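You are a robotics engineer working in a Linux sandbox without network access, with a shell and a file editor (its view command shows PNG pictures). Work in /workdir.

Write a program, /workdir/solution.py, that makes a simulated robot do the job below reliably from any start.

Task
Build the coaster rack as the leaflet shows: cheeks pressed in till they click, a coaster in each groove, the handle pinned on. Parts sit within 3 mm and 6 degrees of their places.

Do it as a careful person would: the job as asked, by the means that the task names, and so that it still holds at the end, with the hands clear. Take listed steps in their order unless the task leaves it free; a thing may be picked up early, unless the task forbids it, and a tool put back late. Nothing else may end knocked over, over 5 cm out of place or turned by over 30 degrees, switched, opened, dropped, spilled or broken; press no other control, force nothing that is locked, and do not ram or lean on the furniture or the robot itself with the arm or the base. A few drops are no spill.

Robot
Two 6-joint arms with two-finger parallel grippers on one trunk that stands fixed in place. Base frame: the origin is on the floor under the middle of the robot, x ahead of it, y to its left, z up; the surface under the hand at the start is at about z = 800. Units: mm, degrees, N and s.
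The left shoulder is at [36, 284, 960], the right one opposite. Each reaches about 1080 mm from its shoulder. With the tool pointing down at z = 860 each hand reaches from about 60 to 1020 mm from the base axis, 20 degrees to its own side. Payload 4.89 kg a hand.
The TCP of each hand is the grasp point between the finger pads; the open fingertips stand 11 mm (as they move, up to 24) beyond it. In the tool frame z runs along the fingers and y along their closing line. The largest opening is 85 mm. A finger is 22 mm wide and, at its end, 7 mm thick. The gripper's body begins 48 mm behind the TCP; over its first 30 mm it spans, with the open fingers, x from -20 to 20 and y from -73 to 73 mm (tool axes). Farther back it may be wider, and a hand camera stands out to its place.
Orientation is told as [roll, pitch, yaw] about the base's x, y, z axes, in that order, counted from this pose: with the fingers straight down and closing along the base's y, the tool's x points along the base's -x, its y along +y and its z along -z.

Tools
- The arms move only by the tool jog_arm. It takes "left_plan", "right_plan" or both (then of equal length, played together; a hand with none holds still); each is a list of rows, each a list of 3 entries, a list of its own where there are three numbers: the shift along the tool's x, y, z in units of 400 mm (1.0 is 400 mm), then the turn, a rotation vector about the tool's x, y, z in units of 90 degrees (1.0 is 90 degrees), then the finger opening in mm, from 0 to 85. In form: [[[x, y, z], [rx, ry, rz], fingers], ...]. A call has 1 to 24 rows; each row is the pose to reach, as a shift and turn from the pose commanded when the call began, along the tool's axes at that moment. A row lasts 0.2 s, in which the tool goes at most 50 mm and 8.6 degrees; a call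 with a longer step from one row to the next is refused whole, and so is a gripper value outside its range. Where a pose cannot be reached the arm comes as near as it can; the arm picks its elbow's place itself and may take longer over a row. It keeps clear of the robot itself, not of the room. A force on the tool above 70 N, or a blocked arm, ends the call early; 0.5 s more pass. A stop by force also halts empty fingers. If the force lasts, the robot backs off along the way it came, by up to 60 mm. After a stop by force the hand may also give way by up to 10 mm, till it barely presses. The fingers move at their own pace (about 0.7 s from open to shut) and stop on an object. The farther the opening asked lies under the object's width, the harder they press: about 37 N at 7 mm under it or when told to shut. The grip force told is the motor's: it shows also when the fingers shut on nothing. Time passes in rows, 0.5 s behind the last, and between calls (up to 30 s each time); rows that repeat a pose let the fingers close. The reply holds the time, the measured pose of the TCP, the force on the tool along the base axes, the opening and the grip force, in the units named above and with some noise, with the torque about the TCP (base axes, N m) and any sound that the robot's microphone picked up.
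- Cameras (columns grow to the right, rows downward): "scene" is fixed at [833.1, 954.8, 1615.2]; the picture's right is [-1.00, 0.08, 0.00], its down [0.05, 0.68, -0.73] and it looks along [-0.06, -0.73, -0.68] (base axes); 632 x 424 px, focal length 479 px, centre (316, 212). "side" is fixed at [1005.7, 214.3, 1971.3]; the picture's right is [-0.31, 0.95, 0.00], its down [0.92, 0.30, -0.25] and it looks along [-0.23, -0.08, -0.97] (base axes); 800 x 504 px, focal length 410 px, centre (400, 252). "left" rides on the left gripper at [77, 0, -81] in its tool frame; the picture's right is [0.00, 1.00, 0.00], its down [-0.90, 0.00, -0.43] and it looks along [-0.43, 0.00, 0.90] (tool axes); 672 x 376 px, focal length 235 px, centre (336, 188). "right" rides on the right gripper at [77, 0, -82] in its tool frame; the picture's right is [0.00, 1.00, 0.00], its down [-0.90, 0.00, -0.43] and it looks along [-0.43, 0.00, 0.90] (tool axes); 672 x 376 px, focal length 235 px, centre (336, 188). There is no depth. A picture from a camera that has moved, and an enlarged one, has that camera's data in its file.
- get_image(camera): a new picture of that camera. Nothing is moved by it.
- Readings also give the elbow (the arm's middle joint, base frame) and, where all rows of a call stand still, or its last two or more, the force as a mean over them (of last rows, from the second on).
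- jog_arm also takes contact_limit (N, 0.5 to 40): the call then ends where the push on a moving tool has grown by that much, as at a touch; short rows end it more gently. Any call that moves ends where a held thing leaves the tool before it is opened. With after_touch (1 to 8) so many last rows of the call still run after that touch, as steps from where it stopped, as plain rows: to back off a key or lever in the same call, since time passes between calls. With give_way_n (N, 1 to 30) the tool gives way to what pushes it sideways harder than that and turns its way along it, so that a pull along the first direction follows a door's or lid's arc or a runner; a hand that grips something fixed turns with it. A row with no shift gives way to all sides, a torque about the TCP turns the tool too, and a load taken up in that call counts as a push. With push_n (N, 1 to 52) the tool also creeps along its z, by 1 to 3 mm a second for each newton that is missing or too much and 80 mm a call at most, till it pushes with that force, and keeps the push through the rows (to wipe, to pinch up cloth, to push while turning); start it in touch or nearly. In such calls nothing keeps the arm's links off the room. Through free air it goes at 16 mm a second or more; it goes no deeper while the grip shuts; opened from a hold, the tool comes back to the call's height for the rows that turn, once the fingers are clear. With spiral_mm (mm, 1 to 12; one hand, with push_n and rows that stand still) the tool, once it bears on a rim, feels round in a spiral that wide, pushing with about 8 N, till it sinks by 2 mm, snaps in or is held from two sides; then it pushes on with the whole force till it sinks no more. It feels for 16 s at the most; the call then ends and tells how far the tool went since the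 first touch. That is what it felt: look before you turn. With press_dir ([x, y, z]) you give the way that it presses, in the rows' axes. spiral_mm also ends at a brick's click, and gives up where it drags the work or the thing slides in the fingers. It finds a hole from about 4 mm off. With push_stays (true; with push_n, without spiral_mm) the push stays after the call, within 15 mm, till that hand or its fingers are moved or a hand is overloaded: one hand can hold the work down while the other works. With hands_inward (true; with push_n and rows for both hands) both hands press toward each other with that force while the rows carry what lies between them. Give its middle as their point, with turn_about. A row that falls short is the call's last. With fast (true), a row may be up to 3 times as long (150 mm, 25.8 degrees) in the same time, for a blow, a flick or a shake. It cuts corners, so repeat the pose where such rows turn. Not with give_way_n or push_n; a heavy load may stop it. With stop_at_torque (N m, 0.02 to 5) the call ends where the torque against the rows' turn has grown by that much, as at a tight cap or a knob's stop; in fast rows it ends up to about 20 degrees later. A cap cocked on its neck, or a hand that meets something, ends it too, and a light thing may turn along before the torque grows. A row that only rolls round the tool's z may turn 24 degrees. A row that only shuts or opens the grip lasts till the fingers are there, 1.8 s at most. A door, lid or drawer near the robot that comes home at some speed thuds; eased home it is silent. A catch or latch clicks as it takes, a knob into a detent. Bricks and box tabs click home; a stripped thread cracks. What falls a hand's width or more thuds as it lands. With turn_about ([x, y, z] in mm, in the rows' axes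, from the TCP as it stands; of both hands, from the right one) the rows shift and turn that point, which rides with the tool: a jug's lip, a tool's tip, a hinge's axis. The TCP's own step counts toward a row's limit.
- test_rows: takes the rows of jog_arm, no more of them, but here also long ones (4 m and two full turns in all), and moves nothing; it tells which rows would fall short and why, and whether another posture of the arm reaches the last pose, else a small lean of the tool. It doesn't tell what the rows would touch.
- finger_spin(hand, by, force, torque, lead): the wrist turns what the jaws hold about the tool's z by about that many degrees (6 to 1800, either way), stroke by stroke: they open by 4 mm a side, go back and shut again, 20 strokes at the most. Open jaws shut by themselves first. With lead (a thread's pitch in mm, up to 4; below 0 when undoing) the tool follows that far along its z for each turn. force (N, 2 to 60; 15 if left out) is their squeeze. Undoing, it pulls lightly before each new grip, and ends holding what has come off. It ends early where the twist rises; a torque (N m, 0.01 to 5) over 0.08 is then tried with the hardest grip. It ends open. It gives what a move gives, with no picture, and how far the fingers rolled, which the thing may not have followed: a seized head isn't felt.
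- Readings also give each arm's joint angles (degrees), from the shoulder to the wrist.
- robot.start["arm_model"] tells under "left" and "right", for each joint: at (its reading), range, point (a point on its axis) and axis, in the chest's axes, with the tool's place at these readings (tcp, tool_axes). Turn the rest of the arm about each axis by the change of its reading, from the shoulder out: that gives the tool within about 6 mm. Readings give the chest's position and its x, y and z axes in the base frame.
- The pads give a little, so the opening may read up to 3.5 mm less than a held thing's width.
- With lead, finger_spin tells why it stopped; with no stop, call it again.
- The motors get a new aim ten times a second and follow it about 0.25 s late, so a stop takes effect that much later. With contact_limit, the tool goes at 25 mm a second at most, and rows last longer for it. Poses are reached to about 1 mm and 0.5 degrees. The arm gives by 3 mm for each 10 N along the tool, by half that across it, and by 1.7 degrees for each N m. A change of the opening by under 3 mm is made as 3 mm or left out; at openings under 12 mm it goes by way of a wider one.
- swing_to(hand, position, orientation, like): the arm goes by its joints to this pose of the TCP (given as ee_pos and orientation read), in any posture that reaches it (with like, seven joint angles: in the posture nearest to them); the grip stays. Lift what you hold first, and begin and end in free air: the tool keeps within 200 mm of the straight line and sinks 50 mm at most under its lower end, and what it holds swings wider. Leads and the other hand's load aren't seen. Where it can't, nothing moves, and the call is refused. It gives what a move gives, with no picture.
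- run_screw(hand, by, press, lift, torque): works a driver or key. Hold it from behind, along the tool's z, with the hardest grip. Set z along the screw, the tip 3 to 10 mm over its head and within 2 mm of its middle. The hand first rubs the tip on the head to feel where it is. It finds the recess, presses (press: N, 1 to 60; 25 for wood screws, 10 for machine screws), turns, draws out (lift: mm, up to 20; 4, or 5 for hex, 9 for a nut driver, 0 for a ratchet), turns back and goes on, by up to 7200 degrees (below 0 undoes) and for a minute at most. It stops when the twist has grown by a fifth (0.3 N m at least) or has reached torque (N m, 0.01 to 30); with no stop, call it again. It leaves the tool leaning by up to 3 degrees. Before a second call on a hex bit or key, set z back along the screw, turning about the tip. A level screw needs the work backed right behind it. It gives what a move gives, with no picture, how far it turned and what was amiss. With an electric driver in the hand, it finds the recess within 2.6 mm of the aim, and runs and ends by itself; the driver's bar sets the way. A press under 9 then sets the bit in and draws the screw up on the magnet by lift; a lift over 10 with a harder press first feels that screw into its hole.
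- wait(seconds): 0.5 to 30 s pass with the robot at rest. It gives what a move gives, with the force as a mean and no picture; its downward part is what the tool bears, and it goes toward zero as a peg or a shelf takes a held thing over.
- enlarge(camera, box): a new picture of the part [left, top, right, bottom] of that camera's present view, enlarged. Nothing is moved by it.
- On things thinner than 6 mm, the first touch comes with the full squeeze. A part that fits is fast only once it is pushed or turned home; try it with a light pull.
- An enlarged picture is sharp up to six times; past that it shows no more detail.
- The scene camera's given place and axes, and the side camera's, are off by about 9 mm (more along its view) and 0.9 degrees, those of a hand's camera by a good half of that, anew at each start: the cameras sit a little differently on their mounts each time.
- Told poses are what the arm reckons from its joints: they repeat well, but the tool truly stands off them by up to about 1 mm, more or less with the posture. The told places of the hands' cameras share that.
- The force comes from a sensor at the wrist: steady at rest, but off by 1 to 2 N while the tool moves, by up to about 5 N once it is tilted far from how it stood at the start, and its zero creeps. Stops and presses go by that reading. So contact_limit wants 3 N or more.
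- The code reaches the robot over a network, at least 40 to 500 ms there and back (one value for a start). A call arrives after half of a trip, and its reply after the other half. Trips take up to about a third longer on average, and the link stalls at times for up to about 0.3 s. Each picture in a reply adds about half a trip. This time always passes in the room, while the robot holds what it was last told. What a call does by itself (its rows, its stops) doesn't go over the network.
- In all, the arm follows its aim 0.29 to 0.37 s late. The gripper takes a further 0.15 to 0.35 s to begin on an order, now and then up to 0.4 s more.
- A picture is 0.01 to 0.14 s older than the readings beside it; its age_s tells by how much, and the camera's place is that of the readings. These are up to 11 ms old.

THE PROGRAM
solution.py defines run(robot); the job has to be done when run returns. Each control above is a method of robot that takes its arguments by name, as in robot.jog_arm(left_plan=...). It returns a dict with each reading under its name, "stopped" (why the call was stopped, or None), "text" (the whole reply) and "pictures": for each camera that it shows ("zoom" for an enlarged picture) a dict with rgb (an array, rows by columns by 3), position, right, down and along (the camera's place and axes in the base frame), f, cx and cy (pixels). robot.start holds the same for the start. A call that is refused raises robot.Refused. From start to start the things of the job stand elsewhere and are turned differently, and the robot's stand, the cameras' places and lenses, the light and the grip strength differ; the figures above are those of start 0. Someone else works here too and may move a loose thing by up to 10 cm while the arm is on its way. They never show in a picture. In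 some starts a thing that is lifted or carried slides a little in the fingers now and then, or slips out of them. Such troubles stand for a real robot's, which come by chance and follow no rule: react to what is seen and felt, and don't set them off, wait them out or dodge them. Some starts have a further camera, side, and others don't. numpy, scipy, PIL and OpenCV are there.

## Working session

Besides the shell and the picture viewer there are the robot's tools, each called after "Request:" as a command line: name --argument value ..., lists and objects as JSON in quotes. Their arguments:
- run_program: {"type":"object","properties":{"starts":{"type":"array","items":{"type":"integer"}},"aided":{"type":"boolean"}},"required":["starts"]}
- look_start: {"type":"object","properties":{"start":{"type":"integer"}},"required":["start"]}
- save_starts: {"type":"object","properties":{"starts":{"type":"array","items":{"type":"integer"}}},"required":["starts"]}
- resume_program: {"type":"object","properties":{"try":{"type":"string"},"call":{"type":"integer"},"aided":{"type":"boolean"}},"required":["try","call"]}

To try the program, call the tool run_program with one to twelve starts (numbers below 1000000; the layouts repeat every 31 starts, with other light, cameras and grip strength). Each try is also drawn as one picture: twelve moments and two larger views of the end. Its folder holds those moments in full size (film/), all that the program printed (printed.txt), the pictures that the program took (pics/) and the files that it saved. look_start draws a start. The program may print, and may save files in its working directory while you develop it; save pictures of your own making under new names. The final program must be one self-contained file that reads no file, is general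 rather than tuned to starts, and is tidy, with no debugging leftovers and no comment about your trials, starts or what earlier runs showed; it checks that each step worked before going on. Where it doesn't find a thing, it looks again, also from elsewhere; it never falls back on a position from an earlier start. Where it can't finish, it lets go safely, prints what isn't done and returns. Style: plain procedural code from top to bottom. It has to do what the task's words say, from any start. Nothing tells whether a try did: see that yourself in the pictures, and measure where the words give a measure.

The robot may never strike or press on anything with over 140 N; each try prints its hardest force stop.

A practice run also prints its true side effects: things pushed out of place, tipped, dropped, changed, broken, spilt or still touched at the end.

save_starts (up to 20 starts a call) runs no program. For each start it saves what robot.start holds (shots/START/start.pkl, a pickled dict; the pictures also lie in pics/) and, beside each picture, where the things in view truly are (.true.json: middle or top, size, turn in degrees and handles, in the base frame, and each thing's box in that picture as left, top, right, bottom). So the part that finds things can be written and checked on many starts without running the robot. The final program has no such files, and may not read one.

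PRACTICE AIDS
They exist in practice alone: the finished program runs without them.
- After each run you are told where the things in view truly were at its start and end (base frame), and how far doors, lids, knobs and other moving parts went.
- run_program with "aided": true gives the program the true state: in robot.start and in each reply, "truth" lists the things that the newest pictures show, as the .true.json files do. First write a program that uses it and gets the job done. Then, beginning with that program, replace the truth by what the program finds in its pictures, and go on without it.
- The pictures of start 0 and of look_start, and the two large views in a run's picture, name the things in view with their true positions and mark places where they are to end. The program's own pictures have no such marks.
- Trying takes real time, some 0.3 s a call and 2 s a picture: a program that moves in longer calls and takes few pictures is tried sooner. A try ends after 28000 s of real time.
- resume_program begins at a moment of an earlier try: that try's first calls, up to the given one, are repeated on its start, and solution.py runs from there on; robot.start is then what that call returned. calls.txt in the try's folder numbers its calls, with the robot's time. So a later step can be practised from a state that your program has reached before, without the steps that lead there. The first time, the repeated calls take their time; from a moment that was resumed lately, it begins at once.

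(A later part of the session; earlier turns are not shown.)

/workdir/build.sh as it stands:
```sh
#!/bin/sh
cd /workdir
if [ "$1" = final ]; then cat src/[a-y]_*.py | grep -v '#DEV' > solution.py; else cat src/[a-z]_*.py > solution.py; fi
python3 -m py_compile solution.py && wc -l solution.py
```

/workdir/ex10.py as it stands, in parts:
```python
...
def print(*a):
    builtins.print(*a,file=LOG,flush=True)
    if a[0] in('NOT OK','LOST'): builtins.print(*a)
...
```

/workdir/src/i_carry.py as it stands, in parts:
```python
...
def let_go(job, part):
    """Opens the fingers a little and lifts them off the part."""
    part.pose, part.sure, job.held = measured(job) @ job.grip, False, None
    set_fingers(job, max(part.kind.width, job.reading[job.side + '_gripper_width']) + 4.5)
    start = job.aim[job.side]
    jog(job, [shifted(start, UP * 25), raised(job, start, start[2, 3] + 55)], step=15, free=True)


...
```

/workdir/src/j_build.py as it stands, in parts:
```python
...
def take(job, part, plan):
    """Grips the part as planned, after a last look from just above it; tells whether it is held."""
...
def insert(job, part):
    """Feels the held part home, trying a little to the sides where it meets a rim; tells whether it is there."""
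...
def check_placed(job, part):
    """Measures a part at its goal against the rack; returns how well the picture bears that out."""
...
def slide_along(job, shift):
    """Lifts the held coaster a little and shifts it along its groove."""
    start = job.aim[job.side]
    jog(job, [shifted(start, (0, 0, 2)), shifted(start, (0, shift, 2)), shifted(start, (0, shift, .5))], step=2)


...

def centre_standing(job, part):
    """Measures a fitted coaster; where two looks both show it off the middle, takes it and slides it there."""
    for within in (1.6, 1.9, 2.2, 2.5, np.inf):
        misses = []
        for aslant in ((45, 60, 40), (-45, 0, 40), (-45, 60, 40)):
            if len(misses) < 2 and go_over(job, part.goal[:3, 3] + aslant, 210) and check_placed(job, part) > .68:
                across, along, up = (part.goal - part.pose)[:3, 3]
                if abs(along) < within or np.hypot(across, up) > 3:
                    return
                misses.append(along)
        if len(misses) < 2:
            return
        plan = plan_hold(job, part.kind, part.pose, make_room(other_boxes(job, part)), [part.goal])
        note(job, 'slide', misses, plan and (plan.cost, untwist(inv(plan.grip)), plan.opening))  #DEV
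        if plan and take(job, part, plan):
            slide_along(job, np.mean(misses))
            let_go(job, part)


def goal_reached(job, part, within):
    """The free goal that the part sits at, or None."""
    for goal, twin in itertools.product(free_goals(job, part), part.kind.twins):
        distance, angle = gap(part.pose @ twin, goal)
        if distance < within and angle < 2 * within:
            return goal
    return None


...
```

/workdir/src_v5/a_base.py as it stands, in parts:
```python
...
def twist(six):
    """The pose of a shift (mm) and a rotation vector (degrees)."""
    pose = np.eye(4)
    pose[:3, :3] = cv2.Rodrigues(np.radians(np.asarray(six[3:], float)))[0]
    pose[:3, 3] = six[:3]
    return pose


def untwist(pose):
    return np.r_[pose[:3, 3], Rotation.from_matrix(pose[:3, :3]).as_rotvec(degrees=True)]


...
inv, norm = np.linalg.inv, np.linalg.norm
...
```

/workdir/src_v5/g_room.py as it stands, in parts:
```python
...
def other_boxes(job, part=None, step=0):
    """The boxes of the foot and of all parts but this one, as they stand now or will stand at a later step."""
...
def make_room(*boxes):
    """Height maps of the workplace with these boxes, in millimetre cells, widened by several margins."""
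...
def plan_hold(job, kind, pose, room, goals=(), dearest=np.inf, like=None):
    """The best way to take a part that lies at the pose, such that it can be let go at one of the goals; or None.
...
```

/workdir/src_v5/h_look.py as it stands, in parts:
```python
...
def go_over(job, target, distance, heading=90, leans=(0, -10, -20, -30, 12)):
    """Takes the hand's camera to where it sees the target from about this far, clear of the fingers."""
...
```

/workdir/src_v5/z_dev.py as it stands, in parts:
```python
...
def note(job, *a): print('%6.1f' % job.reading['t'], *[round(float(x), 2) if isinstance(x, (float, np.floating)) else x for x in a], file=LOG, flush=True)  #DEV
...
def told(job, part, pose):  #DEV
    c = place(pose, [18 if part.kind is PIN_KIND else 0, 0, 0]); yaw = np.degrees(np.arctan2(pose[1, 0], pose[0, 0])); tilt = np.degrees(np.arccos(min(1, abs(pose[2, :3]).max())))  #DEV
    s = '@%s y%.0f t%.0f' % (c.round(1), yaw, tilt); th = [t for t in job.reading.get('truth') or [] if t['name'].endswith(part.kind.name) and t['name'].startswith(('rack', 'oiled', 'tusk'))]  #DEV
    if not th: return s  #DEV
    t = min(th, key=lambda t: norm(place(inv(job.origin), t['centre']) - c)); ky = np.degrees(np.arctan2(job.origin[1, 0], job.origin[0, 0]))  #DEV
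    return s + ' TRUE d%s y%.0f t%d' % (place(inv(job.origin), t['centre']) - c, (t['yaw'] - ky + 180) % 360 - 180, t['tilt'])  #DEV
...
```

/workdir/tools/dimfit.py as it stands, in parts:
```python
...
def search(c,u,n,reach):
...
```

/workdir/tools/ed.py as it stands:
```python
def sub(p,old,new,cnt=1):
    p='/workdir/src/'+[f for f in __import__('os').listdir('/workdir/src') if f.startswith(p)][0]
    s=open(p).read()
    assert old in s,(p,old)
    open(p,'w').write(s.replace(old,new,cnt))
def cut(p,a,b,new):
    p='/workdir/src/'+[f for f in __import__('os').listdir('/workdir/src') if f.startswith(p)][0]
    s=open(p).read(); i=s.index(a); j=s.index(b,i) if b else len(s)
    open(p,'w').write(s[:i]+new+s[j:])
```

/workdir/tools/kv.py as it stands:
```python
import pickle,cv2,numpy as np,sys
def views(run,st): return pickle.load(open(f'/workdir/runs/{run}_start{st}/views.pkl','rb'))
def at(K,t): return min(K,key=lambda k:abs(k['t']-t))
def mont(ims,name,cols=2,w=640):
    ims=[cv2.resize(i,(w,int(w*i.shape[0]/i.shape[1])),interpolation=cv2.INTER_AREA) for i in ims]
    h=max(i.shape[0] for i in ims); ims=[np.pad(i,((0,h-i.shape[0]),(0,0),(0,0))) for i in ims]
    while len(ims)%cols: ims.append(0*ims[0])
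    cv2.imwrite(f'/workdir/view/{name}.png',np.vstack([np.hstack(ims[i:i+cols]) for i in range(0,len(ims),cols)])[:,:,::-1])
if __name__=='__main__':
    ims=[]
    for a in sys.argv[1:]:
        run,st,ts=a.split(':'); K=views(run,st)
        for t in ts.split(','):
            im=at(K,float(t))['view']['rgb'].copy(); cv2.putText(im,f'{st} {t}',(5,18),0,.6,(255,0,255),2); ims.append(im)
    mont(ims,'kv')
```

```bash
cd /workdir && python3 - <<'E'
import sys; sys.path.insert(0,'tools')
from ed import *
cut('j_','def centre_standing','def goal_reached','''def centre_standing(job, part):
    """Measures a fitted coaster from three sides; if it stands off the middle, takes it and slides it there."""
    for within in (1.5, 1.8, 2.1, 2.4, np.inf):
        sightings = [untwist(inv(part.goal) @ part.pose) for aslant in ((45, 60, 40), (-45, 30, 40), (45, 0, 40))
                     if go_over(job, part.goal[:3, 3] + aslant, 210) and check_placed(job, part) > .62]
        if len(sightings) < 2:
            part.sure = False
            return
        across, along, up, *_ = off = np.median(sightings, axis=0)
        part.pose, part.sure = part.goal @ twist(off), True
        note(job, 'standing', np.array(sightings)[:, 1], told(job, part, part.pose))  #DEV
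        if abs(along) < within or np.hypot(across, up) > 3:
            return
        plan = plan_hold(job, part.kind, part.pose, make_room(other_boxes(job, part)), [part.goal])
        note(job, 'slide', along, plan and (plan.cost, untwist(inv(plan.grip)), plan.opening))  #DEV
        if plan and take(job, part, plan):
            slide_along(job, -along)
            let_go(job, part)


''')
E
cat src/[a-y]_*.py | grep -v '#DEV' | awk 'length>120'; grep -h "placed pin" runs/045_start238/log.txt | tail -1 | cut -c1-20; tail -4 runs/045_start238/calls.txt
```

```text
 802.7 placed pin [ 
406 803.0 s enlarge
407 805.7 s jog_arm
408 806.0 s get_image
409 807.8 s jog_arm
```

```bash
cd /workdir && python3 tools/resume.py 045 238 803.0
```

```text
1652 solution.py
```

Request:
resume_program --try "045_start238" --call 406 --aided true

```text
start 238: the program ran to its end; ended at 859 s after 36 calls; force stops 0; side effects: none; picture: runs/046_start238/film.png
truly, at the start (base frame, mm): oiled coaster middle [445.0, 794.0, 859.0], turned -90.0 degrees; oiled coaster middle [445.0, 758.0, 859.0], turned -90.0 degrees; oiled coaster middle [445.0, 722.0, 859.0], turned -90.0 degrees; oiled coaster middle [445.0, 686.0, 859.0], turned -90.0 degrees; tusk pin middle [334.0, 378.0, 811.0], turned 39.0 degrees; tusk pin middle [456.0, 174.0, 807.0], turned -27.0 degrees; rack handle middle [510.0, 322.0, 817.0], turned -89.0 degrees; rack cheek middle [445.0, 369.0, 884.0], turned -90.0 degrees; rack cheek middle [445.0, 321.0, 884.0], turned -90.0 degrees; coaster rack leaflet middle [459.0, 1065.0, 933.0], turned -97.0 degrees; cork scrap middle [708.0, 12.0, 879.0], turned -90.0 degrees; cork scrap middle [728.0, 11.0, 879.0], turned -90.0 degrees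; short grey plastic strip middle [620.0, -18.0, 808.0], turned -90.0 degrees; long grey plastic bar middle [620.0, -81.0, 809.0], turned -90.0 degrees; grey plastic plate middle [656.0, -20.0, 807.0], turned -90.0 degrees; black suction head middle [753.0, 105.0, 885.0], turned -90.0 degrees
truly, at the end (base frame, mm): oiled coaster middle [419.0, 539.0, 864.0], turned -90.0 degrees; oiled coaster middle [417.0, 509.0, 864.0], turned -90.0 degrees; oiled coaster middle [418.0, 570.0, 864.0], turned -90.0 degrees; oiled coaster middle [417.0, 480.0, 864.0], turned -90.0 degrees; tusk pin middle [417.0, 439.0, 945.0], turned -90.0 degrees; tusk pin middle [418.0, 609.0, 945.0], turned 90.0 degrees; rack handle middle [418.0, 524.0, 935.0], turned -90.0 degrees; rack cheek middle [418.0, 603.0, 890.0], turned -90.0 degrees; rack cheek middle [417.0, 445.0, 890.0], turned -90.0 degrees; rack foot middle [417.0, 524.0, 819.0], turned -90.0 degrees; rack kit board middle [445.0, 525.0, 811.0], turned -90.0 degrees; pine blank middle [672.0, 647.0, 834.0], turned -88.0 degrees; pine blank middle [671.0, 647.0, 822.0], turned -88.0 degrees; press platen middle [751.0, 357.0, 946.0], slid to -0.0 (shut 0.0, open 70.0); pine blank middle [672.0, 647.0, 810.0], turned -90.0 degrees; blue parts box middle [670.0, 705.0, 822.0], turned -90.0 degrees
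truly, parts that move: press platen slides from 0 (shut) to 70 (open) mm: -0 at the start, -0 to -0 on the way, -0 at the end; clamp pad slides from 0 (shut) to 30 (open) mm: -0 at the start, -0 to -0 on the way, -0 at the end; fittings drawer slides from 0 (shut) to 340 (open) mm: 0 at the start, 0 to 0 on the way, 0 at the end; transfer pusher slides from 0 (shut) to 122 (open) mm: -0 at the start, -0 to -0 on the way, -0 at the end; packing drawer slides from 0 (shut) to 340 (open) mm: 0 at the start, 0 to 0 on the way, 0 at the end
```

```bash
cd /workdir && ./L 046 238 30 150 | grep -v 'placed coaster'; ./build.sh
```

```text
 810.0 colours pin [(([-80, 9, -108]), 0.34), (([-86, -21, 84]), 0.28)]
 810.0 closely pin @[-83.5 -27.1 144.9] y0 t0 TRUE d[-0.4 0.5 0.7] y-180 t0 0.9
 820.1 standing [-0.5 -0.8 -0.3] @[44.7 -28.5 64.4] y0 t0 TRUE d[0.4 1.2 0.2] y0 t0
 829.2 standing [-0.1 0 0.5] @[-45.2 -28 64.5] y0 t0 TRUE d[0.4 1.6 0.1] y0 t0
 838.0 standing [-1.5 -1 -0.8] @[14.8 -29 64.4] y0 t0 TRUE d[1.3 1.6 0.2] y0 t0
 846.9 standing [0.1 0.4 1.4] @[-15.1 -27.6 64.5] y0 t0 TRUE d[1.2 2.2 0.1] y0 t0
 849.8 placed pin [-0.5 -0.5 -0.1 0 0.1 0.1] 0.89 @[85 -27.5 145.3] y-180 t0 TRUE d[1.1 0.3 0.4] y0 t0
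 853.3 placed pin [0.3 0.6 -0.1 0 0.2 -0.2] 0.86 @[-84.2 -27.4 145.3] y0 t0 TRUE d[0.3 0.9 0.3] y-180 t0
 856.3 VERDICT ok [1.0, 0.0, 1.5, 2.1, 0.5, 1.1, 1.0, 1.2, 0.6]
1652 solution.py
```

```bash
cd /workdir && for r in 020 021 022 023 024 025 026 027 028 029 039 041 045; do n=$(ls -d runs/${r}_* 2>/dev/null | wc -l); echo "$r n=$n lost: $(cat runs/${r}_*/log.txt 2>/dev/null | grep -a LOST | awk '{print $3}' | sort | uniq -c | tr '\n' ' ') verdict: $(cat runs/${r}_*/log.txt 2>/dev/null| grep -a VERDICT | awk '{print $3}' | sort | uniq -c | tr '\n' ' ')"; done; grep -a "LOST c" runs/0[2-4]*/log.txt | cut -c1-150
```

```text
020 n=12 lost:       1 cheek  verdict: 
021 n=1 lost:  verdict: 
022 n=12 lost:       2 coaster       1 handle       2 pin  verdict: 
023 n=12 lost:       1 handle  verdict: 
024 n=12 lost:       1 pin  verdict: 
025 n=1 lost:  verdict: 
026 n=1 lost:  verdict: 
027 n=12 lost:       1 handle       2 pin  verdict: 
028 n=12 lost:       1 pin  verdict:      12 ok 
029 n=12 lost:       1 handle       2 pin  verdict:      12 ok 
039 n=12 lost:       1 handle  verdict:       1 BAD      11 ok 
041 n=12 lost:       1 handle       1 pin  verdict:      12 ok 
045 n=12 lost:       2 pin  verdict:      12 ok 
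runs/020_start10/log.txt:  80.3 LOST cheek @[-24.7 -28.1 112.8] y-0 t0 TRUE d[ 33.2  -1.2 -26.5] y0 t33
runs/022_start10/log.txt: 282.5 LOST coaster @[-153.4  -13.9   82.5] y0 t0 TRUE d[ -7.1   8.7 -23.2] y1 t0
runs/022_start16/log.txt: 513.7 LOST coaster @[-236.3  -33.6   81. ] y1 t2 TRUE d[ -8.3 -33.4 -17.3] y-0 t11
```

```bash
cd /workdir && ./build.sh final && cat src/e_sweep.py && python3 - <<'E'
import ast,re
s=open('/workdir/solution.py').read(); t=ast.parse(s)
names=[n.name for n in t.body if isinstance(n,(ast.FunctionDef,ast.ClassDef))]+[x.id for n in t.body if isinstance(n,ast.Assign) for tg in n.targets for x in ast.walk(tg) if isinstance(x,ast.Name)]
print([n for n in names if len(re.findall(r'\b'+n+r'\b',s))<2])
print([l for l in s.split('\n') if re.search(r'note\(|keep\(|told\(|truth|open\(|pickle|DEV',l)])
print(max(map(len,s.split('\n'))))
E
grep -n '#' solution.py | grep -v '# -----' | cut -c1-130; sed -n '/^def look_over/,/^def fit_part/p;/^def run/,$p' solution.py
```

```text
1595 solution.py


def ramp(value, zero, one):
    return np.clip((value - zero) / (one - zero), 0, 1)


GREY, PINE, OILED, WALNUT = range(4)


def tints(view):
    """How much each pixel looks like bare bench or board, pine, oiled wood and the pins' dark wood."""
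    light = np.log(cv2.GaussianBlur(view.rgb, (0, 0), .7) + 8)
    hues = -np.diff(light, axis=2)
    lit, white = hues[light.mean(2) > 4][::5], np.array([.05, .05])
    for spread in (.25, .15, .1, .1):
        near = lit[norm(lit - white, axis=1) < spread]
        white = np.median(near, axis=0) if len(near) else white
    red, yellow = (hues - white).transpose(2, 0, 1)
    wood = ramp(yellow, .1, .22) * ramp(red - yellow, .02, -.06)
    return np.dstack([ramp(np.hypot(red, yellow), .2, .1), wood * ramp(red, .27, .2), wood * ramp(red, .17, .24),
                      ramp(red - .6 * abs(yellow), .04, .11) * ramp(red, .45, .33)]).astype(np.float32)


def open_ground(job, view, boxes):
    """The pixels that none of the boxes covers."""
    mask = np.ones(view.rgb.shape[:2], np.float32)
    if view.hand is not None:
        boxes = np.concatenate([boxes, inv(job.origin) @ view.hand])
    for cube in inv(eye(job, view)) @ boxes:
        corners = place(cube, CORNERS)
        if corners[:, 2].min() > 1:
            cv2.fillConvexPoly(mask, cv2.convexHull(pixels(view, corners).round().astype(np.int32)), 0)
    return mask


def marks_at(tint, weight, xs, ys, zs):
    """Marks (x, y, z, tint, weight) on a grid that share one weight."""
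    points = np.array(list(itertools.product(xs, ys, zs)), float)
    return np.c_[points, np.full(len(points), tint), np.full(len(points), weight / len(points))]


def sweep(job, views, marks, centre, half, cell, yaws, blockers=NOTHING, count=1, apart=30):
    """The best poses, with their scores, of a pattern of coloured marks that is slid and turned around centre."""
    rim = int(norm(marks[:, :2], axis=1).max() / cell) + 2
    size = np.array(half) // cell
    grid = np.dstack(np.meshgrid(*[np.arange(-n - rim, n + rim + 1) * cell for n in size], [0]))
    grid = grid.reshape(grid.shape[0], -1, 3)
    pictures = [np.dstack([2 * tints(view) - 1, np.ones(view.rgb.shape[:2], np.float32)])
                * open_ground(job, view, blockers)[..., None] for view in views]
    layers = {}
    for z in set(marks[:, 2]):
        total = 0
        for view, picture in zip(views, pictures):
            spots = pixels(view, place(inv(eye(job, view)) @ centre, grid + UP * z))
            total = total + sample(picture, spots) * inside(view, spots)[..., None]
        layers[z] = np.ascontiguousarray((total[..., :4] / np.maximum(total[..., 4:], 1)).transpose(2, 0, 1))
    scores = np.zeros((len(yaws), 2 * size[1] + 1, 2 * size[0] + 1), np.float32)
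    for score, yaw in zip(scores, yaws):
        cells = np.round(place(frame(yaw=yaw), marks[:, :3])[:, :2] / cell).astype(int) + rim
        for (i, j), (z, tint, weight) in zip(cells, marks[:, 2:]):
            score += np.float32(weight) * layers[z][int(tint), j:j + score.shape[0], i:i + score.shape[1]]
    best, turn, found = scores.max(0), scores.argmax(0), []
    for _ in range(count):
        j, i = np.unravel_index(best.argmax(), best.shape)
        found.append((centre @ frame(*(np.array([i, j]) - size) * cell, 0, yaws[turn[j, i]]), float(best[j, i])))
        cv2.circle(best, (int(i), int(j)), apart // cell, -9, -1)
    return found


KIT_MARKS = np.concatenate([
    marks_at(PINE, .25, range(-90, 91, 20), (-50, -28, -6), (25,)),
    marks_at(PINE, .2, (156, 204), (-20, 0, 20), (45, 75, 105)),
    marks_at(OILED, .25, (-161, -197, -233, -269), (-40, 0, 40), (45, 75, 105)),
    marks_at(GREY, .15, range(-100, 101, 20), (-68, 14), (20,)),
    marks_at(GREY, .1, (-108, 108), (-50, -28, -6), (20,)),
    marks_at(GREY, .05, range(-280, 281, 40), (-85,), (9,))])
['run']
[]
120
289:# The parts, each about its middle; the pin about the middle of its head, with its tip toward +x.
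311:# The kit as it is delivered, in the frame of its board: x toward the cheeks, y toward the back, z from the bench.
608:# width: between the faces that the fingers take.   twins: turns that leave the part the same.
609:# bite: the least overlap of the pads.              askew: rolls and yaws by which the fingers may sit off square.
610:# stands: whether it stands on edge.                leans: pitches and rolls that it may come to rest at.
611:# footprint: half sizes of its underside.           base: how far out it has to be borne at each corner.
612:# perch: the highest top that it may be set on.     fall: from how far above a spot it may be let go.
613:# plain: the cost up to which a hold is easy.       stretch: rows between two checks while it is carried low.
614:# way, lead: direction and length of its way home.  sideways: the axes across that way, as far as it has play.
670:# To be kept clear of: the leaflet's stand at one end of the board, and the tray, press and post behind it.
843:# Two sets of places to look at, each of which covers the free stretch of the bench.
1554:        origin=np.eye(4),  # the frame that poses count from
1556:        lens=np.eye(4),  # how the hand's camera truly sits on its mount
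1557:        held=None, grip=None,  # the part in the fingers, and its pose in the tool's frame
1558:        catches=0,  # how many cheeks are clicked in, by what has been heard
1559:        skew=0,  # how far the middle between the pads lies off the TCP
1560:        headroom=0)  # how much higher than planned to carry, after a snag
def look_over(job, kind):
    """Measures the fitted parts of a kind once more from above, and puts right those that are off."""
    barred = kind is COASTER_KIND and any(part.done and part.kind is HANDLE_KIND for part in job.parts)
    for part in [part for part in job.parts if part.kind is kind]:
        part.done = False
        if kind is COASTER_KIND:
            centre_standing(job, part)
        elif go_over(job, part.goal[:3, 3] + (0, 30, 0), 210):
            check_placed(job, part)
        if not barred:
            fit_part(job, part)
        elif part.sure and goal_reached(job, part, 3) is None:
            raise Stuck('a coaster has shifted under the handle')
        part.done = True


def in_hole(job, part):
    """Whether the held part is a pin that is in its hole already, and so must not be lifted."""
    miss = (inv(part.goal) @ measured(job) @ job.grip)[:3, 3]
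    return part.kind is PIN_KIND and abs(miss[0]) < 30 and norm(miss[1:]) < 4


def fit_part(job, part):
def run(robot):
    job = begin(robot)
    try:
        jog(job, [lifted(job.aim['right'], 1180), frame(160, -230, 1180) @ DOWN], side='right')
        jog(job, [lifted(job.aim['left'], 1130)], free=True)
        find_kit(job)
        views = calibrate(job)
        for part in job.parts:
            if part.pose is None:
                part.pose = next(iter(spot(job, part, views)), None)
        for part in job.parts:
            if part.pose is not None and not part.sure:
                look_closely(job, part)
        for part in job.parts:
            if part.step in (0, 2):
                clear_the_way(job)
            if part.kind is HANDLE_KIND:
                look_over(job, COASTER_KIND)
            fit_part(job, part)
            secure_cheeks(job)
        look_over(job, COASTER_KIND)
        look_over(job, PIN_KIND)
        secure_cheeks(job)
    except (Stuck, robot.Refused) as trouble:
        print(f'Stopped: {trouble}. Not fitted:', ', '.join(part.kind.name for part in job.parts if not part.done))
        if job.held:
            set_down(job, 180)
            let_go(job, job.held)
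    jog(job, [lifted(job.aim['left'], 230)])
```

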